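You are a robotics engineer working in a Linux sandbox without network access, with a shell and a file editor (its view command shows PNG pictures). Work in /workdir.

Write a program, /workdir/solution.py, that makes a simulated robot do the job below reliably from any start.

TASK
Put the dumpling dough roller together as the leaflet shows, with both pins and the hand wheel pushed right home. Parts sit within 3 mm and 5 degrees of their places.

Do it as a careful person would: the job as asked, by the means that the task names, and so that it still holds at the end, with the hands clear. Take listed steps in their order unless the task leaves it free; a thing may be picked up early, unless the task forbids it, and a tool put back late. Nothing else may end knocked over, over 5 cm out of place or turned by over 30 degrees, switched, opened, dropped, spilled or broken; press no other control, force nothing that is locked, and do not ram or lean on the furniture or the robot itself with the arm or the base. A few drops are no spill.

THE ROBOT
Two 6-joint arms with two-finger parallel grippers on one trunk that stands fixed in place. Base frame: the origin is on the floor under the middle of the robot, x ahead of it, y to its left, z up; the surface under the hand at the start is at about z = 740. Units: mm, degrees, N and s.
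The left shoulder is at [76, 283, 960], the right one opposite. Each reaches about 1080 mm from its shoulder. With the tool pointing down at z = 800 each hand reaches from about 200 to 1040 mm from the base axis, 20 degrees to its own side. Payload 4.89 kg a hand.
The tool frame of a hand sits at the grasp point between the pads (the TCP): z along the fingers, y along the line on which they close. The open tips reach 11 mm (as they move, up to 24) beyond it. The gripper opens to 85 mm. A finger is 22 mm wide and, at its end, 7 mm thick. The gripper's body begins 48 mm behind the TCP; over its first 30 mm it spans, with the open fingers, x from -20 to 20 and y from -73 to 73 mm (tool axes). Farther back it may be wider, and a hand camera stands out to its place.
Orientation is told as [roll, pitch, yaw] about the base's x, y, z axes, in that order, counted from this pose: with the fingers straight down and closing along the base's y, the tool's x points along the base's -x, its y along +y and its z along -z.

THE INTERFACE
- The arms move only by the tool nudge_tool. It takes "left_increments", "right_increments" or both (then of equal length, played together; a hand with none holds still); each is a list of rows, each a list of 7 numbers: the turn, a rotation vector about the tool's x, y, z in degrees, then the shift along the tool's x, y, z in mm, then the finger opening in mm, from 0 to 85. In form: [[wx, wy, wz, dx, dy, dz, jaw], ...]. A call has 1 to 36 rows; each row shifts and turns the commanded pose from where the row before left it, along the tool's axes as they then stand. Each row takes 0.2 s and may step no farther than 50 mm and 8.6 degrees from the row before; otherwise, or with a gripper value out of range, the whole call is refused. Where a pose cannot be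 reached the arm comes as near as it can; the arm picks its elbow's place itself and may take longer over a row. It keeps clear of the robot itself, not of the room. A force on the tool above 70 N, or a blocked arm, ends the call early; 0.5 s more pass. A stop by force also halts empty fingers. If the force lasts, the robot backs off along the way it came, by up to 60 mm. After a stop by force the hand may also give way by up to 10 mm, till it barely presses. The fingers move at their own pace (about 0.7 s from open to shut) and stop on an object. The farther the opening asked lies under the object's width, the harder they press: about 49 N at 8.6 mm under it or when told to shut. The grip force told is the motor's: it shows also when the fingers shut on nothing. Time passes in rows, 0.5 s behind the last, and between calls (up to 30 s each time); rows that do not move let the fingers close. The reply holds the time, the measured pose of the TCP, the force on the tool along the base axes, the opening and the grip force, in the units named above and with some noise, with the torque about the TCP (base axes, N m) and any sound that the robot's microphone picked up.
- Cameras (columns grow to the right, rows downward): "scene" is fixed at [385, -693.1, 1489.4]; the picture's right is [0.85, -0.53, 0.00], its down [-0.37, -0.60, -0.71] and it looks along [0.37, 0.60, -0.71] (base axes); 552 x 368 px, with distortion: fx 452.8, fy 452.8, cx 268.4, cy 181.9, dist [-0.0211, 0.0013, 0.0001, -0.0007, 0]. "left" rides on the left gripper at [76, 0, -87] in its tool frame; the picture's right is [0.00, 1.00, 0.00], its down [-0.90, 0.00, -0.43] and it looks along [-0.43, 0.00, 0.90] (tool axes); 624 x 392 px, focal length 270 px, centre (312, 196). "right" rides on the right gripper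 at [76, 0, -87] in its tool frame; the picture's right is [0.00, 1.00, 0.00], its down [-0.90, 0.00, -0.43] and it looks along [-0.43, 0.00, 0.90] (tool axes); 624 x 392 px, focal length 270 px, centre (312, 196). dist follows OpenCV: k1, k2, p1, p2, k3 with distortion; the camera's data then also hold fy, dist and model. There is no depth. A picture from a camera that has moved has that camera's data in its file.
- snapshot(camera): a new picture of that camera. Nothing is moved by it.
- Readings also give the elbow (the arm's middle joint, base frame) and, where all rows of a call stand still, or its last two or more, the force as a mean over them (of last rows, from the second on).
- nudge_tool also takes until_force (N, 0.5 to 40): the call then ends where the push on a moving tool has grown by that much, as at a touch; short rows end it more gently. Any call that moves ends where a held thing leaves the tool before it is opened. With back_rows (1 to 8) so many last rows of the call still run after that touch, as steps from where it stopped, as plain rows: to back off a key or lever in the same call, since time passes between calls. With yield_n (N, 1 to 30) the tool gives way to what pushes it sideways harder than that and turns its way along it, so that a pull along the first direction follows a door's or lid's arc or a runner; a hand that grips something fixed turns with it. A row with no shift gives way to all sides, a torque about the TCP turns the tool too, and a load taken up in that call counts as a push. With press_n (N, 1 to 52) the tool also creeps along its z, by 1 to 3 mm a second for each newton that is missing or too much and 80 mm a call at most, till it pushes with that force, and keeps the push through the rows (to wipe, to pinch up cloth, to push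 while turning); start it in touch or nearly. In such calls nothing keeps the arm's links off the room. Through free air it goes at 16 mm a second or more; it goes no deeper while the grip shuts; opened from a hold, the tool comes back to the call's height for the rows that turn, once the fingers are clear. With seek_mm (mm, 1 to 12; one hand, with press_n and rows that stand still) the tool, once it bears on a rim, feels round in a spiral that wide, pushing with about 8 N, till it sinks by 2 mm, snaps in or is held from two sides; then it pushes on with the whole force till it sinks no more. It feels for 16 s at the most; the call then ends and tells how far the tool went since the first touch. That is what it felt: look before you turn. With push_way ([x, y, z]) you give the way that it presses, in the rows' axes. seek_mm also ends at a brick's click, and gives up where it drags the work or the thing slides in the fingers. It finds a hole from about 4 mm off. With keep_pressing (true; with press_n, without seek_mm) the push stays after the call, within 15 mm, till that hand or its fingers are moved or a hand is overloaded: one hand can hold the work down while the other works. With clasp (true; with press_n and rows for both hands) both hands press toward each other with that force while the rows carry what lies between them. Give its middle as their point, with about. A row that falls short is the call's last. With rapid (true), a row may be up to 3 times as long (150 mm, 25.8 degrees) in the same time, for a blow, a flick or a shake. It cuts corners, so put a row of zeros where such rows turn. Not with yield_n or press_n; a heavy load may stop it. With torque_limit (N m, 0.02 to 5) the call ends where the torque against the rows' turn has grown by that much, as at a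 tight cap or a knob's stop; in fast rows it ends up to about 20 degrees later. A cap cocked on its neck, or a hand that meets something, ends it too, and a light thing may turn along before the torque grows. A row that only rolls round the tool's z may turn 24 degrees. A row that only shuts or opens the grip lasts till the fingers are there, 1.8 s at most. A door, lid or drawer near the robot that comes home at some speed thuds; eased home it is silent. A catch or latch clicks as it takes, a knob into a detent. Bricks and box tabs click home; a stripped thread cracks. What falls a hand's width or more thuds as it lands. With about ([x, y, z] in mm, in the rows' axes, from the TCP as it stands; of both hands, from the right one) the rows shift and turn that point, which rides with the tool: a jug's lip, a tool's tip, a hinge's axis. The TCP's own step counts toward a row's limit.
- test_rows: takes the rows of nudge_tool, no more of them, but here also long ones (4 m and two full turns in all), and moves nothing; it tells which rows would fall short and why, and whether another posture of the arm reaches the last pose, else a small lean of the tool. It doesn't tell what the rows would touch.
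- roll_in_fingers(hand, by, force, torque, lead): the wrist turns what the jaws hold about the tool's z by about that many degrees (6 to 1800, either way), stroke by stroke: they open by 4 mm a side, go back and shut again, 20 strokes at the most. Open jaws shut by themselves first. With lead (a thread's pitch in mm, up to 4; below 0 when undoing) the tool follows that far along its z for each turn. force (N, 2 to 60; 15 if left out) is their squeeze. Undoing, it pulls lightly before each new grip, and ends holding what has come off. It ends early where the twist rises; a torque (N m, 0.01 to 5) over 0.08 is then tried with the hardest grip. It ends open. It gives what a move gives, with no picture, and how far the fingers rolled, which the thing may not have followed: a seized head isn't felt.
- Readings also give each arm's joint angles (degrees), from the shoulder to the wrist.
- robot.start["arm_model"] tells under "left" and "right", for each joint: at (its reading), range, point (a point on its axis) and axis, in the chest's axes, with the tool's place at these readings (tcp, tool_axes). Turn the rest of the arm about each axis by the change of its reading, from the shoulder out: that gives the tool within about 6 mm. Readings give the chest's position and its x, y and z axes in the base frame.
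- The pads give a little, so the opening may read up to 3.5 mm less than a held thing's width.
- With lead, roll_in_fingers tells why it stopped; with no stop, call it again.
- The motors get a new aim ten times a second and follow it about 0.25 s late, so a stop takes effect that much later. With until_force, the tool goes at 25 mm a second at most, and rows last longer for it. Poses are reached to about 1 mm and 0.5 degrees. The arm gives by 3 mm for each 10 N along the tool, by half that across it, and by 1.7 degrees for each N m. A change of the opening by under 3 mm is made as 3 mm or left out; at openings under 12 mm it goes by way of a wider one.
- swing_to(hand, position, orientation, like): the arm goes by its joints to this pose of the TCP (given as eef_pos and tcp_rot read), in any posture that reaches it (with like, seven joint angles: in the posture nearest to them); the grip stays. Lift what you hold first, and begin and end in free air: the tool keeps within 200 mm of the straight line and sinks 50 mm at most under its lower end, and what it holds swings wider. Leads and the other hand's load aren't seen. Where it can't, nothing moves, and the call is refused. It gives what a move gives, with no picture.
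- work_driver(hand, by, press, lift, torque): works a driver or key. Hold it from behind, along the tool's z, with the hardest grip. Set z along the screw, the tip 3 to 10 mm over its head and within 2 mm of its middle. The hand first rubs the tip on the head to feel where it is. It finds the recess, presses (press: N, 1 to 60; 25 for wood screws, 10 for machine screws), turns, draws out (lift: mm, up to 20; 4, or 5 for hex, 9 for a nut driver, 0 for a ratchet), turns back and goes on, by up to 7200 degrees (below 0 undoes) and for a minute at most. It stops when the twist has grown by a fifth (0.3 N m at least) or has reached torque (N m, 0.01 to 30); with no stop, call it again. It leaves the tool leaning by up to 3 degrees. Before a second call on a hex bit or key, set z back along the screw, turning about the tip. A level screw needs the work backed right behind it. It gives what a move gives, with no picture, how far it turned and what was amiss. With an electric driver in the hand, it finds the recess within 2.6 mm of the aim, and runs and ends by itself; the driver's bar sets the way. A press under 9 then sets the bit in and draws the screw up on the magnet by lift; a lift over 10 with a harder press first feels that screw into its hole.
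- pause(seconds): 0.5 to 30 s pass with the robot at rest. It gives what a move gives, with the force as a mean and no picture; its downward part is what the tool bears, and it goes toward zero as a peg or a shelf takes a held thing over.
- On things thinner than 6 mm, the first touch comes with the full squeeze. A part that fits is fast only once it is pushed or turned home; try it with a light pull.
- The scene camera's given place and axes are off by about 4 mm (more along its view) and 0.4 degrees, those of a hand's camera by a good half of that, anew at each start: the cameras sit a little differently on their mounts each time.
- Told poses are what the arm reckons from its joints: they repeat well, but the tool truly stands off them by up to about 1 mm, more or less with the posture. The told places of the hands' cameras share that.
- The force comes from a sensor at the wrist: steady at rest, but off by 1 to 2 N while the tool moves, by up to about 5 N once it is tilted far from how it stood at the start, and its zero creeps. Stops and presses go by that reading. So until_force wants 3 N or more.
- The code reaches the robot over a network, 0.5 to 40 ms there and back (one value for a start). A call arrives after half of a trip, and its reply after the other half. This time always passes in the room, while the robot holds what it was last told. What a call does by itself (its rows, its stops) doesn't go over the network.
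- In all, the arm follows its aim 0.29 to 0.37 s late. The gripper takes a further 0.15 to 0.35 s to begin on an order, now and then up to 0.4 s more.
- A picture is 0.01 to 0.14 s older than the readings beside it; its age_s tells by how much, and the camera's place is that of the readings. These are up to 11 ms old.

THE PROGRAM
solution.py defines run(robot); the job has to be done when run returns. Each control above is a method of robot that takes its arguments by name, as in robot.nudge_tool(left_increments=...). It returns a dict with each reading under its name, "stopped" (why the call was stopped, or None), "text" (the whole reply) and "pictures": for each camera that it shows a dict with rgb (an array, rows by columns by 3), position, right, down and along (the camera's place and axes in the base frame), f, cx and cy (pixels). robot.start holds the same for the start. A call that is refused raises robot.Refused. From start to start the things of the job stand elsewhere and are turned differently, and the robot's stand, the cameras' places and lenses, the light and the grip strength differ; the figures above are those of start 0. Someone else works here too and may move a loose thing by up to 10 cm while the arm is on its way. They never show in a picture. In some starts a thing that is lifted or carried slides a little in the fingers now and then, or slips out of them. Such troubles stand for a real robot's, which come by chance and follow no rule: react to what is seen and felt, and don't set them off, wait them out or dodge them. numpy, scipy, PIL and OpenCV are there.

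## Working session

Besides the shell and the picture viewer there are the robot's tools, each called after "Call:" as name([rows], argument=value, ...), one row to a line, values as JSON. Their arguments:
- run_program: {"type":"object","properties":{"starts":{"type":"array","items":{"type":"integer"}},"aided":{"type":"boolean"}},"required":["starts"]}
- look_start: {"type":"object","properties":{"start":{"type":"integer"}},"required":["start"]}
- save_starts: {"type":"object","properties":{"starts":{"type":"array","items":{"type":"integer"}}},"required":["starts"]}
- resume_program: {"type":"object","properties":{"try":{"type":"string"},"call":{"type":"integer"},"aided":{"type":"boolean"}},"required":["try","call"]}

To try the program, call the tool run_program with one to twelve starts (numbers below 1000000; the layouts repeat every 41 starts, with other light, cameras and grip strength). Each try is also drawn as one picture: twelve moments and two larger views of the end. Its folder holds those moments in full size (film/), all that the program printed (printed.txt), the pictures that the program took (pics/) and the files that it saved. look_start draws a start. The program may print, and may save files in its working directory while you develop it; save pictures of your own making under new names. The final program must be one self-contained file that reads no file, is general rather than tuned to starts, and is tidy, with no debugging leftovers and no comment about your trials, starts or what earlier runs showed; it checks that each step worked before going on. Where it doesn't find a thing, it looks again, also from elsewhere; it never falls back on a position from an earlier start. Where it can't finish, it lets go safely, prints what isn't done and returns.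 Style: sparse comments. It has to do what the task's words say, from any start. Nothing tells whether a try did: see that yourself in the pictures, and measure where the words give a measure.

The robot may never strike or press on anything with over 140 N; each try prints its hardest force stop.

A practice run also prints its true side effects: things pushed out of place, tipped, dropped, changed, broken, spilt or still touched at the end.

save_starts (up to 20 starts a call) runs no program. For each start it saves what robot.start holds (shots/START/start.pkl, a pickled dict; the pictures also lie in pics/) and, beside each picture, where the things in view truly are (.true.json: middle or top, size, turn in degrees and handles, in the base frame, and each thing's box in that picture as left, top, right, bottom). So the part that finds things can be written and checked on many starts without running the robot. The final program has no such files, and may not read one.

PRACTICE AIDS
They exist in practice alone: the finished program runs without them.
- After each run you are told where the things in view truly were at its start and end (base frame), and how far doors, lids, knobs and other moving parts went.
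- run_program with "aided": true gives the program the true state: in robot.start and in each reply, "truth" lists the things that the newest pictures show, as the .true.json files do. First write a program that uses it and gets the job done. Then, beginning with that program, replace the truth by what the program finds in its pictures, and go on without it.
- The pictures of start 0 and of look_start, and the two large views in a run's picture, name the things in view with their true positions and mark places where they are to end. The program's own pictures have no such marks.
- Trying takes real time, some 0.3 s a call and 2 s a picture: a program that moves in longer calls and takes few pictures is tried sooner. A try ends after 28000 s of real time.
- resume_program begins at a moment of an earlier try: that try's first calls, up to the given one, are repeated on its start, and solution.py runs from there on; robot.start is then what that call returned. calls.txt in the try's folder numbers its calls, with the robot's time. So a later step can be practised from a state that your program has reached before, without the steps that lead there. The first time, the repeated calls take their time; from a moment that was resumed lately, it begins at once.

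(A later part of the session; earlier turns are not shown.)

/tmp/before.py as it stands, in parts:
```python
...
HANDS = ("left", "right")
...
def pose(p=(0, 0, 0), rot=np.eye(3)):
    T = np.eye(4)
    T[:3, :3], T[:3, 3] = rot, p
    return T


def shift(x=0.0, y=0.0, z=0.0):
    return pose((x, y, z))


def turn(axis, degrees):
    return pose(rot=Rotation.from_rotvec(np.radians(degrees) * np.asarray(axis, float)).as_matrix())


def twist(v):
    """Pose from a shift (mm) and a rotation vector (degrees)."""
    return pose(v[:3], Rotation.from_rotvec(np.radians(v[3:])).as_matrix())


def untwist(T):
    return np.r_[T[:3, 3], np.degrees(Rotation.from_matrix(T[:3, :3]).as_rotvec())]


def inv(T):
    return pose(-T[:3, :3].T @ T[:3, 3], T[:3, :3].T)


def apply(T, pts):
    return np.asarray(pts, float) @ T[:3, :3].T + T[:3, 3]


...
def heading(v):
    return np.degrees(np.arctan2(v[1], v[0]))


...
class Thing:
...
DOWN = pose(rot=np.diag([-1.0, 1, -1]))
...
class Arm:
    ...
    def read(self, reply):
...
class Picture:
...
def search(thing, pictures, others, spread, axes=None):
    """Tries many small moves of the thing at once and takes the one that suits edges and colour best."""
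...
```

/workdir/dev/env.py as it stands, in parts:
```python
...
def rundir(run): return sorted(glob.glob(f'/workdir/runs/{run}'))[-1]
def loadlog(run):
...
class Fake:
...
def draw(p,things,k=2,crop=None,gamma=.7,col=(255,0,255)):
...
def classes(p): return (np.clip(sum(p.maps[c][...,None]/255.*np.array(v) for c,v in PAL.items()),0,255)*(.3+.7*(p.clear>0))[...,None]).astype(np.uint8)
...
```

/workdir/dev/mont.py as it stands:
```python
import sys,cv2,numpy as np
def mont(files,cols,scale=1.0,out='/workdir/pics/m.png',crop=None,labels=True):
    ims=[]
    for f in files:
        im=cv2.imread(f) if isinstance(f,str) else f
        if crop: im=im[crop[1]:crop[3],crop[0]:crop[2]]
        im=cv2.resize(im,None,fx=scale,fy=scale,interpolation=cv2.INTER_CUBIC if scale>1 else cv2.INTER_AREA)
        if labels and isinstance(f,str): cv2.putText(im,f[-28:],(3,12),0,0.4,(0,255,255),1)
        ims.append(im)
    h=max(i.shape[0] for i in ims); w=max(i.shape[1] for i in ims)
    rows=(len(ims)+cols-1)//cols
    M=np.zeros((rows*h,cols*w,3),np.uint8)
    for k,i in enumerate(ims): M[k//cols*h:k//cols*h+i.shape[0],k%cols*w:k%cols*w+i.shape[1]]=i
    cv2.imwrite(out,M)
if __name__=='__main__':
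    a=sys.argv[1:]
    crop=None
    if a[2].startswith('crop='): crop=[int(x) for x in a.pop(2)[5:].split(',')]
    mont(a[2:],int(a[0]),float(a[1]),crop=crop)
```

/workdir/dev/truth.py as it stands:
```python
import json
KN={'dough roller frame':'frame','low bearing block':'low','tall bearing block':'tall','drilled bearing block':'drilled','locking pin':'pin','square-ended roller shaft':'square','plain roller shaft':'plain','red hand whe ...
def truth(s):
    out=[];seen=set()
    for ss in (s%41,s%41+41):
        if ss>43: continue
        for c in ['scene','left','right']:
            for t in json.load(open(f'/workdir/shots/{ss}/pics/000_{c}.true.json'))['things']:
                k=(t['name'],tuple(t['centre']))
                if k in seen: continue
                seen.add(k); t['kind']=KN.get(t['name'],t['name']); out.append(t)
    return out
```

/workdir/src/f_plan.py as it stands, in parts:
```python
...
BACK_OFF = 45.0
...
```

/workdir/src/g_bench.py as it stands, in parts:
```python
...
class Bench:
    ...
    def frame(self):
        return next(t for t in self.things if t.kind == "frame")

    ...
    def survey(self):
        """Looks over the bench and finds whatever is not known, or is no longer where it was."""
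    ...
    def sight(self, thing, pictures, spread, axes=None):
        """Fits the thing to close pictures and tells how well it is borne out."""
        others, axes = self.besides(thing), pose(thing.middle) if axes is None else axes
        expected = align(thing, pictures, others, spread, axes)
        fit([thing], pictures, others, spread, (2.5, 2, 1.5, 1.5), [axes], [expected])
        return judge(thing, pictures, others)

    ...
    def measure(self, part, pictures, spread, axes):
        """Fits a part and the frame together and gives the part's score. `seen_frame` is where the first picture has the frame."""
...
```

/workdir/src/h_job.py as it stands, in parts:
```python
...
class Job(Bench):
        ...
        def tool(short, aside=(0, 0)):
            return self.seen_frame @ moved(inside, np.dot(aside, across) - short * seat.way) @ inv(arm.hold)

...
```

View /workdir/pics/m.png

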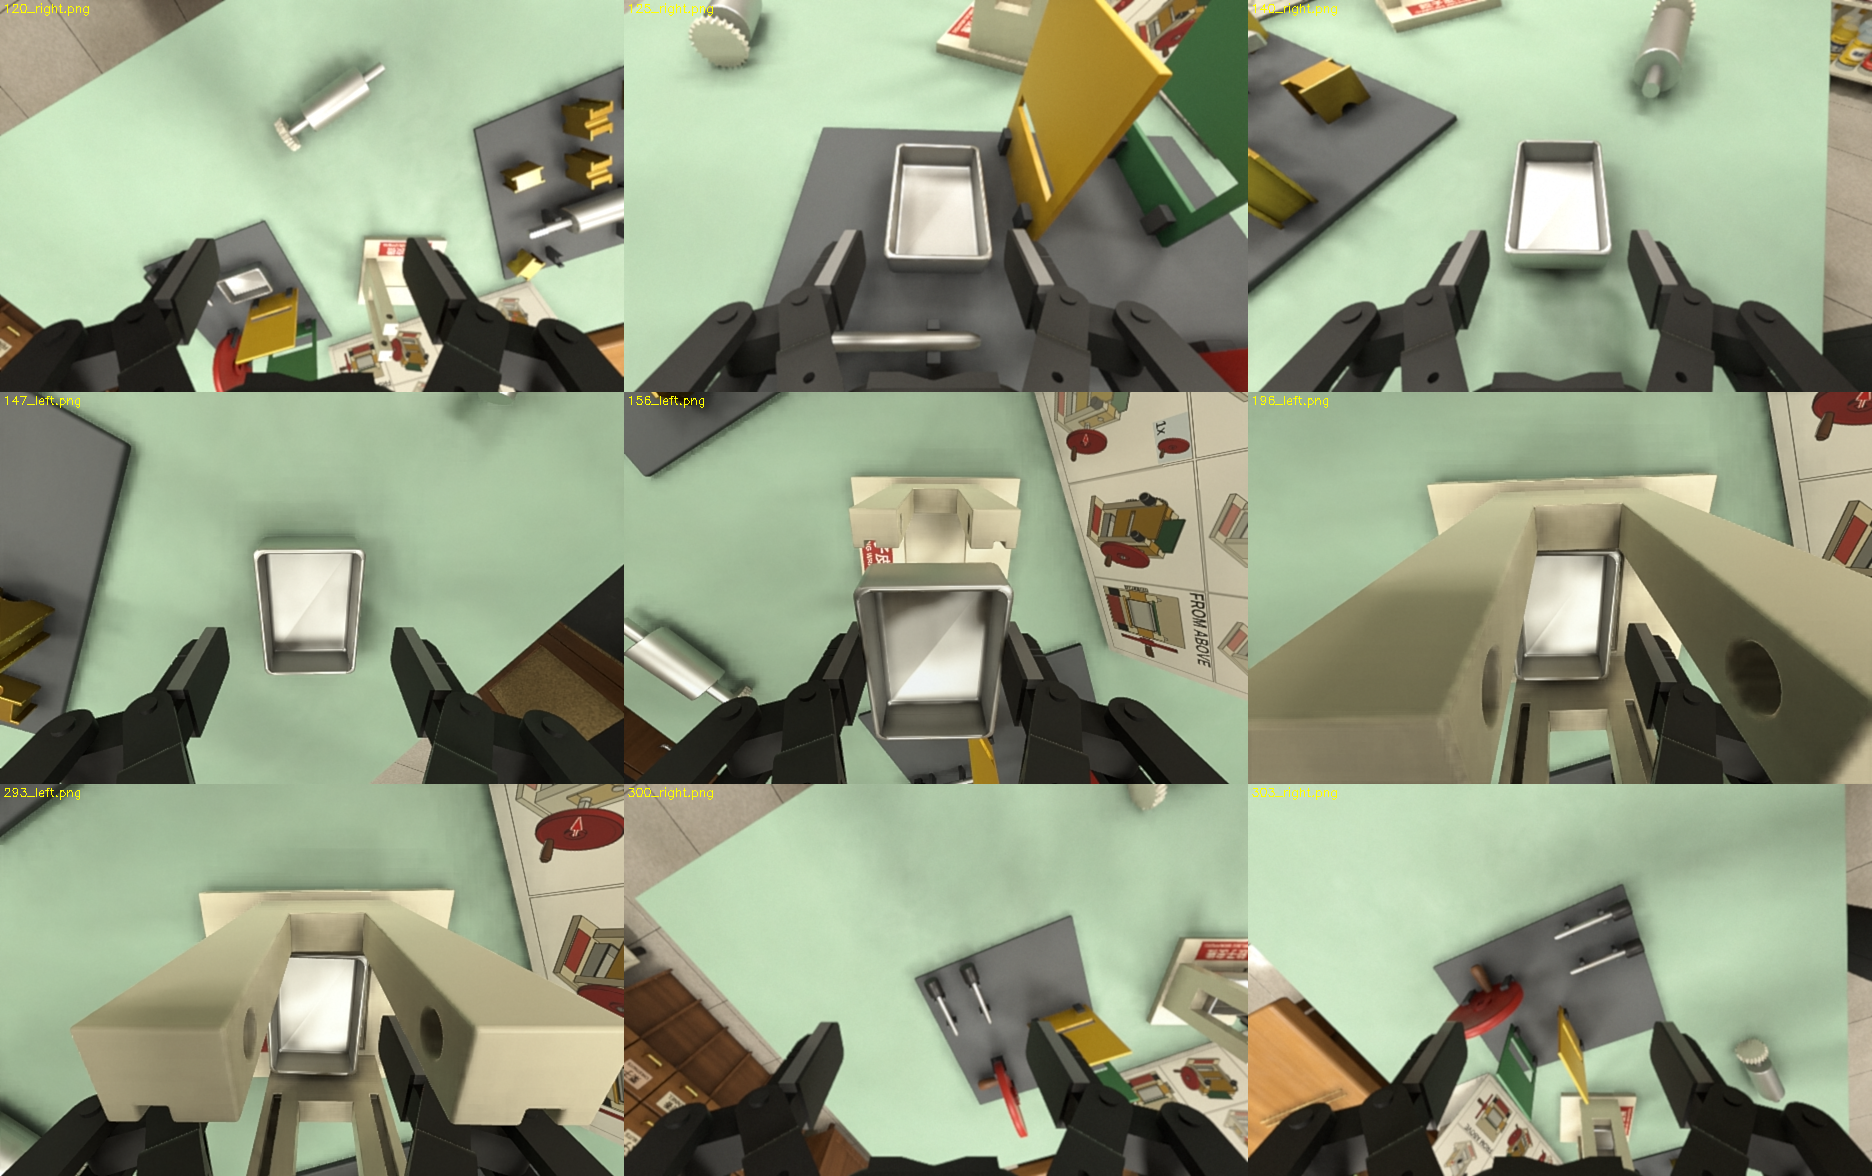

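```bash
cd /workdir; cat > dev/raw.py <<'E'
exec(open('/workdir/dev/env.py').read())
def rawjob(run):
    d=rundir(run); st=dict(Fake(loadlog('012_start0')[0][2]).start); st['pictures']={h:dict(rgb=cv2.imread(f'{d}/pics/000_{h}.png')[...,::-1].copy()) for h in HANDS}
    class R: start=st
    job=Job(R); job.files=[f for f in sorted(glob.glob(d+'/pics/*.png'),key=lambda f:int(f.split('/')[-1].split('_')[0])) if '/000_' not in f]
    def pic(n,width=85):
        f=job.files[n] if isinstance(n,int) else [x for x in job.files if x.split('/')[-1].startswith(n)][0]
        arm=job.arms['right' in f.split('/')[-1]]; arm.width=width
        p=Picture(dict(json.load(open(f[:-4]+'.json')),rgb=cv2.imread(f)[...,::-1].copy()),arm); p.file=f; return p
    job.pic=pic; job.tour=lambda: [pic(k) for k in range(16)]; job.survey(); return job
E
cat > /tmp/t57.py <<'E'
exec(open('/workdir/dev/raw.py').read())
job=rawjob('034_start57'); F=job.frame.T; print(untwist(F))
tray=[t for t in job.things if t.kind=='tray'][0]; out=[]
for n,w in (('156',57),('196',62),('293',70)):
    p=job.pic(n,w); print(n,'tool in frame',untwist(inv(F)@p.tool@inv(DOWN)))
    best=[]
    for x in (-11,0,11):
      for z in ((0,) if n=='156' else (0,)):
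        for y in ((0,) if n=='156' else (0,-4,-8)):
            if n=='156': tray.T=pose((p.tool@shift(x,0,17))[:3,3],F[:3,:3])
            else: tray.T=F@shift(x/5,y,22)
            try: s=job.measure(tray,[p],(2,2,3,2,3,1.5),pose(tray.T[:3,3],F[:3,:3]))
            except Trouble: continue
            best.append((s,tray.T,job.seen_frame))
    best.sort(key=lambda b:-b[0])
    for s,T,SF in best[:3]: print('  ',round(s,2),untwist(inv(SF)@T),'frame',untwist(inv(F)@SF))
    tray.T=best[0][1]; out.append(draw(p,[tray,Thing('frame',best[0][2])],2,(180,60,440,380)))
mont(out,3)
pickle.dump(([(t.kind,t.T) for t in job.things],job.top),open('/tmp/w57.pkl','wb'))
E
python3 /tmp/t57.py; grep -n "^def check_seat" -A32 src/f_plan.py; grep -n "^def shoves" -A24 src/f_plan.py
```

```text
survey leaflet 0.85 frame 0.83 yellow 0.91 green 0.89 wheel 0.76 low 0.75 drilled 0.74 low 0.73 drilled 0.73 tall 0.70 tall 0.70 square 0.71 tray 0.71 plain 0.71 pin 0.97 pin 0.94 []
[ 797.54  -58.84  740.09    0.     -0.   -115.61]
156 tool in frame [-10.31   0.36 184.43   0.04   0.13   0.36]
   0.59 [ -2.    -0.24 169.56  -1.04   0.31   0.77] frame [ 0.22  0.5   0.24  0.01  0.03 -0.13]
   0.47 [ -9.81   1.47 170.92  -0.49  -7.36   0.51] frame [-0.1   0.32  0.12 -0.02  0.05 -0.11]
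   0.26 [-27.06   0.69 166.16  -1.38  -4.83  -0.14] frame [ 0.5   0.37  0.04 -0.02  0.06 -0.15]
196 tool in frame [-6.36 -9.42 78.17  0.7  -1.02 -1.78]
   0.7 [ 3.29 -7.83 23.06 -1.66 -0.29 -2.52] frame [ 0.13  0.43  0.5  -0.02  0.06  0.03]
   0.69 [ 4.86 -6.78 20.01 -1.8  -3.24 -1.63] frame [-0.01  0.73  0.51 -0.01  0.05  0.04]
   0.69 [ 1.86 -7.65 24.45 -2.19 -0.46 -2.19] frame [ 0.05  0.41  0.43 -0.02  0.06  0.03]
293 tool in frame [-13.57  -7.16  90.29  -1.16   2.35  -0.84]
   0.75 [ 2.15 -6.51 21.86 -0.85 -6.3  -2.03] frame [ 0.1   1.18  0.47 -0.    0.03  0.01]
   0.74 [ 1.92 -6.48 21.94  0.64 -6.37 -1.66] frame [ 0.1   0.79  0.63 -0.01  0.05  0.  ]
   0.73 [ 1.25 -6.93 23.25  0.34 -5.45 -1.18] frame [ 0.19  0.41  0.42 -0.03  0.04 -0.  ]
248:def check_seat(arm, seat, home, way, G, width, things):
249-    """The cost, how far short of home the part is let go, and the pose to withdraw to; or None."""
250-    hover = moved(home, -seat.travel * way)
251-    if not has_room(SHAPES[seat.kind], hover, [t for t in things if not t.built and t.kind != "frame"], 2):
252-        return None
253-    for short in seat.shorts:
254-        part = Thing(seat.kind, moved(home, -short * way))
255-        T = part.T @ G
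256-        if has_room(hand_shape(width + 5), T, things, 1.2):
257-            for back in (T @ shift(z=-BACK_OFF), moved(T, 60 * Z)):
258-                if (line_is_free(arm, T, back, width + 5, things, 1.0) and line_is_free(arm, T, back, width + 5, [part], 0.3)
259-                        and line_is_free(arm, T, hover @ G, width, things, 1.2)):
260-                    return short / 8, short, inv(T) @ back
261-            if not line_is_free(arm, hover @ G, hover @ G, width, things, 1.2):
262-                break
263-    return None
264-
265-
266-def spare_places(kind, things, top):
267-    """Poses in which a part can be laid on free table between the arms."""
268-    rests = {**RESTS, "wheel": [turn(Y, 11), turn(Y, 114)], "pin": [turn(X, -6)], "tray": [UPRIGHT, turn(Y, 87)]}.get(kind, [UPRIGHT])
269-    rests = {tuple((R @ S)[2].round(1)): R @ S for R in rests for S in SYMMETRIES.get(kind, [UPRIGHT])}.values()
270-    spots = np.array([(x, y, TABLE + 5) for x in range(420, 900, 25) for y in range(-400, 401, 25)], float)
271-    room = np.min([t.shape.distance(apply(inv(t.T), spots)) for t in things], axis=0)
272-    room = np.minimum(room, [cv2.pointPolygonTest(top.astype(np.float32), (x, y), True) for x, y, _ in spots]) - SHAPES[kind].radius
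273-    worth = np.where(room > 12, np.minimum(room, 70) - np.hypot(spots[:, 0] - 600, spots[:, 1]) / 6, -np.inf)
274-    places = []
275-    while len(places) < 3 and np.isfinite(worth.max()):
276-        places.append(spots[worth.argmax()])
277-        worth[np.linalg.norm(spots - places[-1], axis=1) < 130] = -np.inf
278-    return [shift(*p[:2]) @ turn(Z, yaw) @ resting(kind, rest) for p in places for yaw in range(0, 360, 30) for rest in rests]
279-
280-
411:def shoves(arms, part, things, top):
412-    """Ways to slide a part into the open under the shut finger tips, best first: the arm, its pose on the part, and the shift."""
413-    things, corners, options = [t for t in things if t is not part], apply(part.T, part.shape.corners), []
414-    walls = np.vstack([apply(t.T, t.shape.skin) for t in things])
415-    walls, needs = walls[walls[:, 2] > corners[:, 2].min() + 4, :2], [nearest(part.shape, part.T, t, 3) - 3 for t in things]
416-    plumb = part.T[:3, 3] + np.outer(np.arange(90, -30, -1), Z)
417-    spot = plumb[np.maximum(part.shape.distance(apply(inv(part.T), plumb)), 1).argmin()]
418-    for way in (lean(Z, bearing, X) for bearing in range(0, 360, 15)):
419-        for far in range(10, 121, 10):
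420-            T = moved(part.T, far * way + 2 * Z)
421-            if any(nearest(part.shape, T, t, 1) < need for t, need in zip(things, needs)):
422-                break
423-            room = min(np.linalg.norm(walls - T[:2, 3], axis=1).min(),
424-                       cv2.pointPolygonTest(top.astype(np.float32), tuple(T[:2, 3]), True) - 30)
425-            if far >= 30:
426-                options.append((far / 8 + np.hypot(T[0, 3] - 620, T[1, 3]) / 12 - min(room - part.shape.radius, 45), far * way))
427-    tools = np.array([pose(spot) @ turn(Z, bearing) @ turn(Y, tilt) @ turn(Z, roll) @ DOWN @ shift(z=-tip_reach(0) - tilt / 5)
428-                      for tilt in (0, 20, 40) for bearing in range(0, 360 if tilt else 1, 45)
429-                      for roll in range(0, 360, 45 if tilt else 15)])
430-    costs = np.array([arm.chain.strain(tools) for arm in arms]) + 6 * (1 + tools[:, 2, 2])
431-    ranked = zip(*np.unravel_index(np.argsort(costs, None)[:np.isfinite(costs).sum()], costs.shape))
432-    usable = [(arms[a], tools[k]) for a, k in ranked if line_is_free(arms[a], tools[k], tools[k] @ shift(z=-BACK_OFF), 0, things, 1.5, 25)]
433-    for _, by in sorted(options, key=lambda option: option[0]):
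434-        for arm, T in usable[:40]:
435-            if (line_is_free(arm, T, moved(T, by), 0, things, 1.5)
```

View /workdir/pics/m.png

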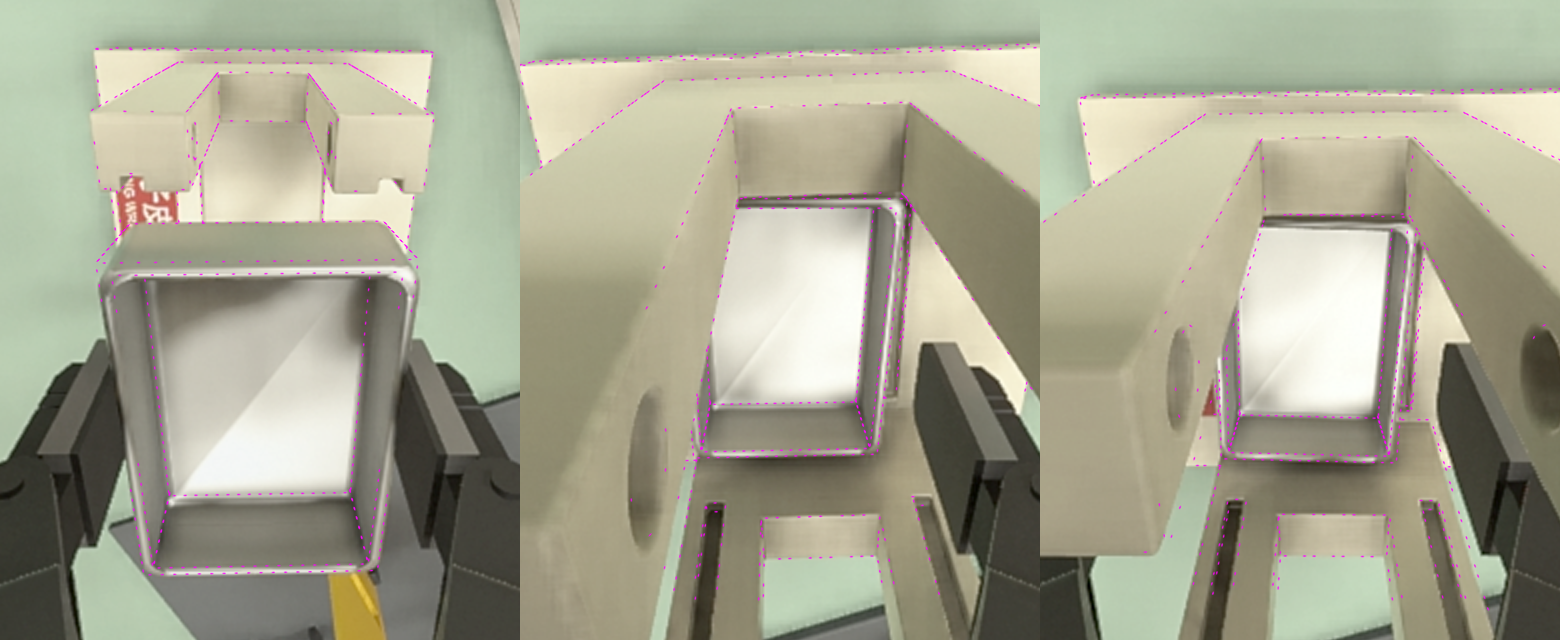

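```bash
cd /workdir; sed -n 145,247p src/f_plan.py; for d in runs/02[2-9]_start* runs/03[0-26]_start*; do [ -f $d/notes.txt ] && awk -v d=$d '/flour tray [0-9]/{f=1} /low block/{exit} f&&/   in [0-9-]/{n++} f&&/felt/{s=s" felt:"$5} f&&/in hand/{h=h" "$6} f&&/seated/{s=s" seated"$5} f&&/TROUBLE/{s=s" T"} END{if(n>1)print d,n,"|",h,"|",s}' $d/notes.txt; done | cut -c6-150
```

```text
def arm_has_room(arm, T, things, margin=12):
    if not np.isfinite(arm.chain.strain(T)) or T[1, 3] * arm.side < -340:
        return False
    q = arm.chain.joints(T)
    centres, radii = arm.chain.balls(q)
    return ((centres[:, 2] - radii).min() > TABLE + margin
            and all((t.shape.distance(apply(inv(t.T), centres)) - radii).min() > margin for t in things if t.shape.radius > 60)
            and all(t.shape.distance(arm.chain.upper_arm(q)).min() > UPPER_ARM_GUARD for t in things if t.kind == "arm"))


def line_is_free(arm, a, b, opening, things, margin, every=14):
    steps = np.linspace(0, 1, int(apart(a, b)[0] / every) + 2)
    return (all(has_room(hand_shape(opening), between(a, b, t), things, margin) for t in steps)
            and all(arm_has_room(arm, T, things) for T in (a, b)))


def route(arm, goal, things, load=None):
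    """Poses that lead up, across and down to the goal, or None. `load` is a shape and its pose in the hand."""
    bodies = [(hand_shape(opening), np.eye(4)) for opening in {round(arm.width), round(arm.jaw)}] + ([load] if load else [])

    def free(poses, easy_ends):
        for T in poses:
            away = min(np.linalg.norm(T[:3, 3] - end[:3, 3]) for end in easy_ends)
            margin = min(20, away / 6 - 2)
            if away > 8 and not (arm_has_room(arm, T, things) and all(has_room(s, T @ at, things, margin) for s, at in bodies)):
                return False
        return True

    def exits(T):
        rise = max(0, TABLE + 190 - min(apply(T @ at, s.corners)[:, 2].min() for s, at in bodies))
        inward = unit((arm.chain.base - T[:3, 3]) * (1, 1, 0))
        groups = [[(min(lead, rise) * Z, up * rise * Z + back * inward) for lead in ((0, 40) if back else (0,))]
                  for up, back in ((1, 0), (1, 40), (1, 90), (1, 160), (0.5, 0), (0.5, 60), (0.5, 160), (1.5, 100))]
        asides = [far * lean(Z, bend, inward) for far in (40, 80) for bend in range(0, 360, 45)]
        for legs in groups + [[(aside, aside + rise * Z) for aside in asides], [(0, 0)]]:
            for corner, top in ((moved(T, a), moved(T, b)) for a, b in legs):
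                way = [between(a, b, t) for a, b in ((T, corner), (corner, top))
                       for t in np.linspace(0, 1, int(apart(a, b)[0] / 25) + 2)[1:]]
                if arm.chain.strain(top) < arm.chain.strain(T) + 1.2 and free(way, [T]):
                    yield [corner, top] if apart(T, corner)[0] > 1 else [top]
                    break

    ends = arm.aim, goal
    if apart(*ends)[0] < 70 and apart(*ends)[1] < 30 and free([between(*ends, t) for t in (0.25, 0.5, 0.75)], ends):
        return [goal]
    outs, ins = (list(itertools.islice(exits(T), 3)) for T in ends)
    hubs = [[]] + [[shift(x, y * arm.side, z) @ DOWN] for z in (1020, 1120) for x, y in ((640, 200), (560, 50), (560, 400))]
    for hub, out, into in itertools.product(hubs, outs, ins):
        stops = [out[-1], *hub, into[-1]]
        across = [T for a, b in zip(stops, stops[1:]) for T in arm.sweep(a, b)]
        way = out + out[-1:] + across + into[::-1] + [goal]
        if free(across, ends) and arm.can_follow(way):
            return way
    return None


def unseen(marks, eye, things):
    """The share of the marks that the things hide from an eye."""
    screens = [t for t in things if np.linalg.norm(t.middle - marks[0]) < t.shape.radius + 300]
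    return np.any([t.shape.hides(apply(inv(t.T), eye), apply(inv(t.T), marks)) for t in screens], axis=0).mean()


def lookouts(arm, marks, side, things, rivals, spans):
    """Tool poses, best first, from which the camera sees the marks from about `side`, well clear of `rivals`."""
    poses, costs = [], []
    for azimuth, height, span in itertools.product(range(0, 360, 15), (15, 30, 45, 60, 75), spans):
        view = pose(marks.mean(0)) @ turn(Z, azimuth) @ turn(Y, height) @ shift(-span) @ turn(Y, 90)
        hidden = unseen(marks, view[:3, 3], things + rivals[:2])
        for roll in range(0, 360, 45) if hidden < 0.75 else ():
            poses.append(view @ turn(Z, roll) @ inv(CAMERA))
            costs.append(span / 130 - 3 * abs(view[:3, 2] @ side) + angle(poses[-1][:3, 2], -Z) / 80 + 5 * hidden)
    costs = np.array(costs) + arm.chain.strain(np.reshape(poses, (-1, 4, 4)))
    hand = hand_shape(arm.width)
    for k in np.argsort(costs)[:np.isfinite(costs).sum()]:
        if (arm_has_room(arm, poses[k], things + rivals, 30)
                and has_room(hand, poses[k], things, 25) and has_room(hand, poses[k], rivals, 45)):
            yield poses[k]


# ---------------------------------------------------------------- choosing arms and grips

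BACK_OFF = 45.0


def check_pick(arm, part, T, width, things):
    """The cost and the finger opening for taking (or setting down) a part with the tool at T, or None."""
    in_window = part.kind in WINDOWS and width > 20
    if not arm_has_room(arm, moved(T, 30 * Z), things):
        return None
    if not in_window and not line_is_free(arm, T, T @ shift(z=-30), width + 8, [part], 0.5):
        return None
    if in_window:
        tries = [(min(10, np.ptp(WINDOWS[part.kind]) - 7), -1.5, 0)]
    else:
        tries = (16, 2.5, 0), (10, 1.5, 0.7), (6, 0.7, 2.5)
    for spare, margin, cost in tries:
        if line_is_free(arm, T, T @ shift(z=-BACK_OFF), min(85, width + spare), things, margin):
            return cost, min(85, width + spare)
    return None


022_start3 2 |  0.63 0.58 0.60 |  T felt:2.64 seated[0.7]
028_start26 2 |  0.70 |  T seated[0.67]
031_start19 9 |  0.22 0.57 0.57 0.55 0.57 |  T T felt:3.90 felt:-0.60 seated[0.57]
032_start25 6 |  0.66 |  T seated[0.58]
032_start31 5 |  0.71 |  seated[0.73]
032_start32 2 |  0.60 |  seated[0.72]
032_start33 8 |  0.67 |  seated[0.7]
032_start40 13 |  0.70 |  seated[0.73]
032_start8 2 |  0.73 0.62 |  seated[0.72]
036_start103 2 |  0.66 |  seated[0.78]
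```

```bash
cd /workdir; cat > /tmp/t57b.py <<'E'
exec(open('/workdir/dev/raw.py').read())
job=rawjob('034_start57'); F=job.frame.T; pickle.dump(([a.mount for a in job.arms]),open('/tmp/m57.pkl','wb'))
tray=[t for t in job.things if t.kind=='tray'][0]; out=[]
p0=job.pic('147',80); res=[]
for yaw in (0,):
    tray.T=pose(np.r_[apply(p0.tool,np.array([-11.,0,16.5+BACK_OFF]))[:2],752],(p0.tool@inv(DOWN))[:3,:3]); tray.T=shift(*tray.T[:3,3])@turn(Z,heading(tray.T[:2,0]))
    for k in range(2): s=job.sight(tray,[p0],(6,3,1,1,1,2))
    print('pick',s,untwist(inv(p0.tool@shift(z=BACK_OFF))@tray.T@DOWN)); out.append(draw(p0,[tray],2,(180,60,440,380)))
p=job.pic('156',57); rng=np.random.default_rng(0)
for k in range(60):
    tray.T=p.tool@shift(-11,0,16.5)@DOWN@twist(rng.normal(size=6)*(4,.3,4,1,5,1))
    s=job.sight(tray,[p],(2,.4,3,1.5,3,1.5),p.tool); res.append((s,tray.T,tray.parts))
res.sort(key=lambda r:-r[0])
for s,T,pa in res[:20:2]: print(round(s,2),untwist(inv(p.tool)@T@DOWN),pa)
for s,T,pa in res[:1]: tray.T=T; out.append(draw(p,[tray],2,(180,60,440,380)))
out.append(cv2.resize(classes(p)[60:380,180:440],None,fx=2,fy=2))
mont(out,3)
E
python3 /tmp/t57b.py
```

```text
survey leaflet 0.85 frame 0.83 yellow 0.91 green 0.89 wheel 0.76 low 0.75 drilled 0.74 low 0.73 drilled 0.73 tall 0.70 tall 0.70 square 0.71 tray 0.71 plain 0.71 pin 0.97 pin 0.94 []
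pick 0.6282649998878608 [-9.49 -0.65 14.63  1.79  1.39  0.55]
0.62 [-8.62  0.07 14.38  1.83  0.23 -0.32] [0.79 0.32 0.56 0.  ]
0.61 [-8.44  0.14 13.79  1.2   1.22 -0.02] [0.8  0.29 0.55 0.  ]
0.61 [-9.3   0.04 14.73 -0.1   0.47 -0.68] [0.77 0.32 0.56 0.  ]
0.61 [-9.68  0.47 15.28  1.98  0.21  0.21] [0.75 0.34 0.57 0.  ]
0.61 [-8.53  0.03 13.89  1.42  1.14 -0.03] [0.79 0.29 0.56 0.  ]
0.6 [-10.2    0.32  15.88   0.71  -0.19  -0.54] [0.73 0.35 0.58 0.  ]
0.6 [-8.57 -0.13 13.93  0.09  0.95 -0.41] [0.79 0.29 0.55 0.  ]
0.6 [-9.43  0.21 14.9  -0.46  0.42 -0.88] [0.76 0.31 0.55 0.  ]
0.6 [-8.26 -0.14 13.96 -0.48  0.34 -0.65] [0.79 0.28 0.54 0.  ]
0.6 [-10.25   0.45  15.96   2.14  -0.24   0.21] [0.73 0.34 0.58 0.  ]
```

View /workdir/pics/m.png

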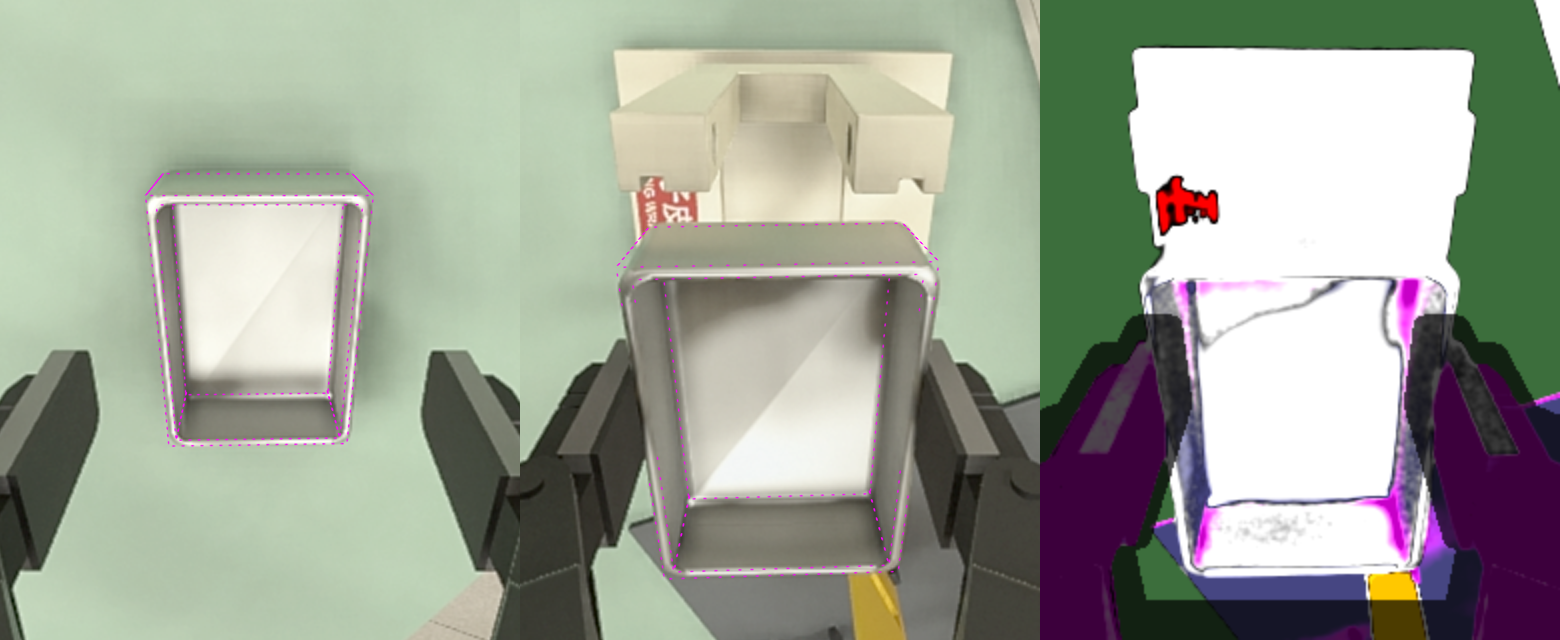

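```bash
cd /workdir; for d in runs/026_start* runs/03[26]_start*; do [ -f $d/notes.txt ] && awk -v d=$d '/flour tray [0-9]/{f=1} /low block/{exit} f&&/flour tray.* at /{match($0,/at \[[^]]*\]/); a=substr($0,RSTART,RLENGTH); split(a,q," "); z=q[4]} f&&/  pick /{pz=$9} f&&/   in [0-9-]/{s=s" "$5"("substr($10,2)","$11")"} f&&/in hand/{h=$6" "$7" "$8" "$9" "$10" | "$11" "$12" "$13" "$14" "$15" | "$16} f&&/seated/{s=s" => "$6" "$7" "$8} END{print d,z,pz,h,s}' $d/notes.txt; done | cut -c6-330
```

```text
026_start18 756.5] -0.6 0.66 [1.7 -0.1 0.0 0.0] | 0.64 [1.8 -1.2 -0.0 0.1] | 0.60  0.32(0.5,-0.6) => [0.1 -0.4 -0.1
026_start28 760.6] -1.1 0.63 [1.1 -0.0 -0.4 0.0] | 0.61 [1.6 -1.7 0.2 -0.0] | 0.57  0.76(0.3,0.2) => [0.7 0.4 -0.2
026_start30 759.4] -0.3 0.70 [0.1 -0.0 -0.1 -0.1] | 0.66 [1.2 -1.2 -0.3 -0.1] | 0.63  3.41(-0.5,0.2) => [-0.7 -0.1 0.1
026_start37 751.1] -0.6 0.63 [3.1 -0.1 -0.3 -0.0] | 0.64 [1.3 -2.2 -0.1 0.0] | 0.63  5.66(0.1,-0.1) => [0.2 0.8 0.0
026_start43 760.0] -0.6 0.66 [0.5 -0.0 0.2 -0.0] | 0.63 [0.5 -0.4 0.2 -0.0] | 0.58  1.11(0.4,-0.1) => [-0.2 0.3 -0.1
026_start44 760.0] -0.9 0.62 [-0.1 0.1 0.9 0.1] | 0.65 [-0.1 2.1 0.5 -0.0] | 0.61  1.40(0.1,-0.5) => [0.7 -0.0 0.7
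026_start46 752.0] 0.6 0.68 [-0.2 -0.0 -0.4 0.0] | 0.65 [-0.2 -0.1 -0.5 0.0] | 0.62  0.66(-0.1,-0.1) => [0.1 0.3 -0.5
026_start52 752.5] -0.7 0.62 [-0.5 0.0 0.5 -0.0] | 0.61 [-0.2 -0.6 0.4 -0.0] | 0.58  1.91(0.3,0.1) => [-0.6 0.3 0.5
026_start58 757.9] -0.4 0.58 [0.2 0.0 -0.5 -0.0] | 0.56 [0.3 0.1 -0.2 -0.0] | 0.53  0.08(-1.1,0.7) => [-0.0 0.6 -0.4
026_start64 761.9] -1.3 0.69 [-0.3 0.0 0.8 0.0] | 0.71 [-1.3 1.5 0.9 -0.0] | 0.68  0.29(-0.1,0.4) => [0.5 0.2 -1.3
032_start16 759.6] 0.3 0.63 [-0.7 0.0 -0.9 0.0] | 0.61 [-0.7 0.8 -0.3 -0.0] | 0.57  0.83(0.3,0.6) => [-0.5 0.6 0.3
032_start20 759.6] -0.1 0.66 [0.2 -0.0 0.3 0.0] | 0.64 [0.4 -0.6 0.4 0.1] | 0.60  0.48(-0.2,-0.1) => [-0.2 0.1 -0.6
032_start25 752.9] -0.8 0.66 [-0.3 -0.0 -0.8 -0.0] | 0.64 [-0.2 -0.7 -0.8 0.0] | 0.60  3.53(-0.2,0.2) 3.80(0.6,0.4) 4.00(-0.1,-0.9) 4.56(0.6,1.3) 3.64(-0.4,-1.0) 0.38(-0.6,0.2) => [-0.1 0.6 -0.6
032_start27 759.3] 0.1 0.63 [-0.7 0.0 0.3 0.0] | 0.60 [-0.7 0.0 0.3 0.0] | 0.60  5.03(-0.1,0.4) => [1.0 -0.0 -1.2
032_start31 759.2] -0.5 0.71 [-0.1 -0.0 1.1 0.0] | 0.68 [-0.1 -0.6 1.1 0.0] | 0.64  3.56(-0.2,-0.4) 4.04(0.4,0.5) 3.34(-0.1,-0.6) 3.82(0.1,0.1) 0.08(-0.6,-0.5) => [-0.8 -0.4 -1.9
032_start32 752.2] -0.5 0.60 [0.6 -0.1 -0.9 0.0] | 0.58 [0.8 -1.3 -0.6 0.1] | 0.53  3.12(0.3,-0.2) -0.30(0.3,0.2) => [0.2 0.1 -0.8
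032_start33 757.6] -0.9 0.67 [0.5 -0.1 -0.6 -0.0] | 0.64 [1.7 -1.7 -0.4 -0.0] | 0.60  2.53(0.6,-0.5) 2.97(0.7,0.5) 2.77(-0.5,0.1) 2.77(-0.0,0.7) 2.75(0.5,-1.2) 2.55(-0.9,0.3) 2.25(0.5,-0.2) -0.48(2.3,0.0) => [-1.0 0.6 1.5
032_start38 752.7] -0.4 0.62 [0.4 0.0 1.2 -0.0] | 0.60 [0.3 0.5 1.5 -0.0] | 0.58  0.74(-0.0,-0.3) => [-0.2 0.2 -1.0
032_start40 758.8] -0.5 0.70 [0.4 0.0 0.6 -0.0] | 0.66 [0.4 -0.1 0.6 -0.0] | 0.63  2.80(0.2,0.3) 3.54(0.7,-0.1) 3.36(-0.4,-0.8) 4.24(0.6,1.0) 3.00(-0.5,-0.8) 4.06(-0.1,0.9) 2.80(0.1,-0.2) 4.16(1.9,-0.6) 3.20(-1.5,-0.3) 3.96(0.2,1.1) 4.44(0.5,-1.5) 3.71(-1.0,1.1) 0.14(1.7,-0.3) => [-0.2 -0.0 1.3
032_start8 751.0] -0.1 0.62 [0.5 -0.0 -0.1 -0.0] | 0.59 [0.6 -0.4 -0.2 -0.0] | 0.56  1.81(-0.4,-0.2) -0.55(0.9,-0.2) => [0.1 -0.1 -0.9
036_start103 760.0] -0.7 0.66 [0.1 -0.0 0.9 -0.0] | 0.64 [0.2 -0.2 0.5 -0.1] | 0.59  4.13(-0.5,-0.2) 0.33(0.5,-0.5) => [0.5 -0.5 -1.2
036_start98 759.0] -0.4 0.58 [0.1 -0.0 -0.6 -0.0] | 0.59 [1.0 -0.9 0.1 -0.0] | 0.54  0.34(0.4,0.1) => [-1.1 0.8 1.4
```

```bash
cd /workdir; python3 - <<'E'
import glob,re
for d in sorted(glob.glob('runs/02[2-9]_start*')+glob.glob('runs/03[0126]_start*')):
    try: L=open(d+'/notes.txt').read().split('\n')
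    except: continue
    f=0; out=[]
    for l in L:
        if re.search(r'flour tray \d',l): f=1
        if 'low block' in l: break
        m=re.search(r'   (in|felt) [-\d.]+ .*\] \[([^\]]*)\]$',l)
        if f and m and 'in hand' not in l: v=[float(x) for x in m[2].split()]; out.append(('F' if m[1]=='felt' else '')+'(%.1f,%.1f:%.1f)'%tuple(v[:3])); yaw=v[5]
    if len(out)>1: print(d[5:],' '.join(out))
E
grep -n "pick\|in hand" runs/032_start40/notes.txt | head -2 | cut -c1-200; grep -h "flour tray.* at " runs/03[26]_start*/notes.txt | sed 's/.*G //' | sort | uniq -c
```

```text
022_start1 (-0.5,-0.2:3.4) F(1.3,0.2:-1.0)
022_start11 (-0.2,-0.4:3.9) F(-2.0,-0.7:-0.7)
022_start17 (0.3,0.2:4.0) F(-1.2,-0.4:-0.2)
022_start3 (-0.1,0.2:3.3) F(1.6,5.2:2.6) (0.5,-0.1:0.1)
023_start4 (0.2,0.6:3.1) F(0.3,0.6:-1.0)
023_start7 (-0.4,0.3:3.1) F(0.7,-0.3:-1.3)
026_start30 (-0.5,0.2:3.4) F(-1.1,0.1:1.0)
026_start37 (0.1,-0.1:5.7) F(0.6,-0.9:0.5)
028_start26 (-0.0,0.4:4.0) (0.7,-0.1:0.7)
031_start19 (-0.3,-0.5:7.5) F(0.7,-0.9:3.9) (0.6,0.3:2.2) (0.4,-0.1:2.4) (-0.3,-0.0:2.0) (0.4,0.4:2.4) (0.1,-0.9:2.2) (-0.8,0.8:6.0) (0.4,-0.5:1.5) (1.1,-0.3:6.2) F(0.2,-0.7:-0.6)
032_start25 (-0.2,0.2:3.5) (0.6,0.4:3.8) (-0.1,-0.9:4.0) (0.6,1.3:4.6) (-0.4,-1.0:3.6) (-0.6,0.2:0.4)
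032_start27 (-0.1,0.4:5.0) F(1.2,-0.3:0.3)
032_start31 (-0.2,-0.4:3.6) (0.4,0.5:4.0) (-0.1,-0.6:3.3) (0.1,0.1:3.8) (-0.6,-0.5:0.1)
032_start32 (0.3,-0.2:3.1) (0.3,0.2:-0.3)
032_start33 (0.6,-0.5:2.5) (0.7,0.5:3.0) (-0.5,0.1:2.8) (-0.0,0.7:2.8) (0.5,-1.2:2.7) (-0.9,0.3:2.5) (0.5,-0.2:2.3) (2.3,0.0:-0.5)
032_start40 (0.2,0.3:2.8) (0.7,-0.1:3.5) (-0.4,-0.8:3.4) (0.6,1.0:4.2) (-0.5,-0.8:3.0) (-0.1,0.9:4.1) (0.1,-0.2:2.8) (1.9,-0.6:4.2) (-1.5,-0.3:3.2) (0.2,1.1:4.0) (0.5,-1.5:4.4) (-1.0,1.1:3.7) (1.7,-0.3:0.1)
032_start8 (-0.4,-0.2:1.8) (0.9,-0.2:-0.6)
036_start103 (-0.5,-0.2:4.1) (0.5,-0.5:0.3)
4:c44 p17 t110   pick 0.68 0.66 [1.1 1.2 -0.5 0.1 -0.5 0.3]
8:c51 p18 t124   in hand 0.70 [0.4 0.0 0.6 -0.0] 0.66 [0.4 -0.1 0.6 -0.0] 0.63 [0.6 0.7 0.5 -1.0]
     12 [-11.0 0.0 16.5 0.0 180.0 0.0]
      2 [11.0 0.0 16.5 180.0 -0.0 0.0]
      1 [23.4 0.0 16.2 -0.0 -170.0 -0.0]
```

```bash
cd /workdir; grep -h "dragged\|  frame " runs/0{26,32,36,25,27}_start*/notes.txt | cut -c1-130; ls runs/034_start62/pics | grep png | awk '{printf "%s ", substr($1,1,length($1)-4)}' | sed 's/_left/l/g;s/_right/r/g'; echo; python3 - <<'E'
L=[l.split() for l in open('/workdir/runs/034_start62/calls.txt') if l[0].isdigit()]
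s=''
for l in L: s+=l[3][0]+(f'[{int(float(l[1]))}]' if l[3][0]=='s' else '')
import re
print(re.sub(r'(t?n+t?n?s\[\d+\]){7,}',lambda m:' TOUR..'+m[0][-7:]+' ',s))
E
grep -n "^def awkwardness" -A50 src/f_plan.py
```

```text
c44 p17 t108   frame 0.85 [-0.0 -0.3 0.0 0.0 -0.1 0.1]
c49 p17 t118   dragged [2.1 3.9 -5.3 -0.6 -0.2 -1.8] [10.8 2.0 -18.6] False
c53 p18 t124   frame 0.89 [3.7 2.2 1.2 1.0 -0.6 -3.4]
c58 p18 t135   dragged [2.2 4.0 -6.6 -0.6 -0.1 -1.5] [8.5 5.6 -11.8] False
c105 p35 t251   frame 0.82 [1.5 -1.0 -0.3 0.2 -0.1 -2.9]
c110 p35 t261   dragged [2.1 3.8 -7.1 -0.7 -0.2 -1.0] [7.9 7.0 -9.9] False
c157 p52 t374   frame 0.85 [-0.5 0.5 -0.5 -0.2 -0.0 0.1]
c162 p52 t386   dragged [0.6 1.9 -3.3 0.0 0.0 -2.1] [4.0 -0.8 -19.6] False
c44 p17 t107   frame 0.90 [0.6 0.8 -0.4 0.1 0.0 0.0]
c49 p17 t118   dragged [0.4 2.5 -3.4 0.1 0.1 -2.0] [6.6 -0.5 -21.1] False
c53 p18 t124   frame 0.90 [1.7 0.3 1.5 0.1 0.1 -2.9]
c58 p18 t135   dragged [1.3 1.7 -5.1 -0.3 -0.1 -2.3] [4.5 0.7 -16.0] False
c42 p17 t101   frame 0.86 [-0.8 -1.2 0.8 -0.1 -0.1 0.1]
c47 p17 t111   dragged [-2.9 5.4 -5.1 -0.3 -0.2 2.1] [7.9 -8.5 -15.9] False
c51 p18 t117   frame 0.86 [-3.5 1.9 2.1 1.5 1.7 3.2]
c56 p18 t127   dragged [-2.9 5.1 -5.7 -0.5 -0.1 1.4] [6.1 -9.8 -13.1] False
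c42 p17 t103   frame 0.86 [-0.1 -0.2 -0.6 0.1 -0.3 0.1]
c47 p17 t114   dragged [-3.6 0.6 -5.4 -0.2 0.2 -0.4] [6.8 -5.2 -17.2] False
c51 p18 t120   frame 0.35 [-10.6 2.1 3.1 0.1 1.2 -2.2]
c44 p17 t109   frame 0.84 [-0.9 1.6 0.3 -0.3 -0.1 -0.2]
c49 p17 t120   dragged [-4.5 -1.0 -5.4 0.2 -0.3 0.8] [7.5 6.3 -17.0] False
c53 p18 t126   frame 0.51 [-7.1 -1.7 3.2 -0.6 1.7 5.0]
c58 p18 t137   dragged [-5.3 -10.8 -17.5 1.2 0.3 5.8] [-0.5 0.2 -0.2] stopped in row 11 (left hand): the held thing left the tool;
000l 000r 000_scene 006l 008l 011l 013l 016l 018l 021l 023l 029r 032r 034r 037r 039r 042r 044r 047r 055l 066l 072l 074l 077l 079l 081l 084l 086l 088l 094r 096r 099r 1000l 1002l 1004l 1006l 1008l 1013r 1015r 1017r 1019r 101r 1021r 1023r 1025r 1027r 1031r 1034r 103r 106r 108r 110r 115r 123r 137r 144l 152l 154l 164l 169l 182l 184l 186l 188l 190l 193l 195l 197l 202r 204r 207r 209r 211r 213r 215r 217r 224l 232l 240l 245l 252l 258l 262l 270l 276l 280l 289l 294l 300l 308l 317l 318r 323l 324r 331l 338l 343l 347l 356l 361l 367r 376r 382r 386r 397l 399l 401l 403l 405l 407l 409l 411l 417r 419r 421r 423r 425r 427r 429r 431r 436r 448l 450l 452l 454l 456l 458l 460l 463l 468r 470r 472r 474r 476r 478r 480r 482r 487r 492l 494l 496l 498l 500l 502l 504l 506l 511r 513r 516r 518r 520r 522r 524r 526r 530r 537r 543r 549r 554l 556l 558l 560l 562l 564l 566l 568l 573r 575r 577r 580r 582r 584r 586r 588r 592r 601r 602l 608r 609l 616r 625r 626l 631r 632l 638r 651l 653l 655l 657l 659l 661l 663l 665l 670r 672r 674r 676r 678r 680r 682r 684r 692l 700l 704r 714r 719l 732l 733r 738l 739r 744l 747l 754r 764l 766l 768l 770l 772l 774l 776l 778l 783r 785r 787r 789r 791r 793r 795r 798r 801r 804r 809r 816l 819l 822l 825l 828l 831l 834l 837l 841l 845l 850l 853l 856l 859l 862l 865l 868l 871l 875l 879l 890l 892l 894l 896l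 898l 900l 902l 904l 909r 911r 913r 915r 917r 919r 921r 923r 926r 929r 942l 944l 946l 948l 950l 952l 954l 956l 961r 963r 965r 967r 969r 971r 973r 975r 979r 982r 994l 996l 998l 
 TOUR..]ns[67] tn TOUR..ns[259] tntnns[277]nnnntns[292]ns[294]nnnnnntns[318]tnns[328]nnnntnn TOUR..ns[405] tntnns[423]nnnntns[438]nnnn TOUR..ns[536] nnnntnns[552]nnnns[561]tnnns[576]nnnntnns[593]nnnnntns[627]s[627]nnnns[640]s[640]tntnns[655]nnnntns[668]nnnns[675]tnns[683]nnnntnns[701]nnnns[707]tntnns[723]nnnntnns[740]nnnnns[753]tnns[761]nnnnn TOUR..ns[850] nnnntnn TOUR..s[1140] nnnntntns[1161]s[1161]nnnnns[1172]s[1173]tntnns[1187]nnnntntns[1205]s[1205]nnnns[1214]s[1215]tntnns[1225]nnnntnn TOUR..s[1303] tntnnns[1323]nnnntnns[1343]tnns[1350]nnnnntntns[1372]tnns[1378]nnnnntntnntns[1412]s[1412]nnnns[1421]s[1422]tntns[1433]tns[1438]tntnns[1452]nnnnn TOUR..s[1692] tntnn TOUR..s[1789] ntnnnnn TOUR..s[1898] ntnnnnn TOUR..s[2005] ntnnnnntn
441:def awkwardness(arms, F, things, top):
442-    """What it would cost to fit each part but the blocks with the frame standing at F."""
443-    things, costs = [Thing("frame", F)] + [t for t in things if t.kind != "frame"], []
444-    for seat in seats():
445-        for part in [t for t in things if t.kind == seat.kind and not t.built][:1]:
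446-            if seat.kind not in BLOCKS:
447-                costs.append(min(40, plan(arms, part, seat, F @ seat.T, F[:3, :3] @ seat.way, things, top)[0]))
448-            things.remove(part)
449-        things.append(Thing(seat.kind, F @ seat.T))
450-        things[-1].built = True
451-    return np.array(costs)
452-
453-
454-def drags(arms, frame, things):
455-    """Better places for the frame, likeliest first, each with an arm and the tool poses that drag it there."""
456-    things, places = [t for t in things if t is not frame], []
457-    for dx, dy, yaw in itertools.product(range(-180, 21, 20), range(-120, 121, 20), range(-105, 106, 15)):
458-        T = moved(frame.T, (dx, dy, 0)) @ turn(Z, yaw)
459-        cost = np.hypot(dx, dy) / 80 + abs(yaw) / 60 + max(0, T[0, 3] - 740) / 25 + abs(T[1, 3]) / 120 + 6 * max(0, T[0, 0] - 0.2)
460-        places.append((cost, T))
461-    holds = [shift(x, 0, 124) @ turn(Y, tilt) @ turn(Z, flip) @ DOWN @ shift(z=-tip_reach(POSTS_WIDTH))
462-             for x in (-56.2, 56.2) for tilt in (0, -15, 15, -30, 30) for flip in (0, 180)]
463-    gaps, offered = [nearest(frame.shape, frame.T, t, 60) - 2 for t in things], []
464-    for _, goal in sorted(places, key=lambda place: place[0])[:400]:
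465-        if any(np.all(np.less(apart(goal, T), (45, 25))) for T in offered):
466-            continue
467-        way = np.array([between(frame.T, goal, t) for t in np.linspace(0, 1, 9)])
468-        if not all(nearest(frame.shape, T, t, need) >= need for T, wish in zip(way[::-1], [50] + [20] * 7)
469-                   for t, now in zip(things, gaps) for need in [min(now, 20 if t.kind in FURNITURE else wish)]):
470-            continue
471-        options = [(arm.chain.strain(way @ G).max() + angle(G[:3, 2], -Z) / 30
472-                    - ((way[0] @ G - way[0]) * (goal - way[0]))[:2, 3].sum() / 6000, arm, way @ G) for arm in arms for G in holds]
473-        for cost, arm, tools in sorted(options, key=lambda option: option[0]):
474-            if np.isfinite(cost) and check_pick(arm, frame, tools[0], POSTS_WIDTH, things) and all(
475-                    line_is_free(arm, T, T @ shift(z=-BACK_OFF), 85, things, 12, 45) for T in tools[1:]):
476-                offered.append(goal)
477-                yield goal, arm, tools
478-                breakgrep: runs/025_start*/notes.txt: No such file or directory
```

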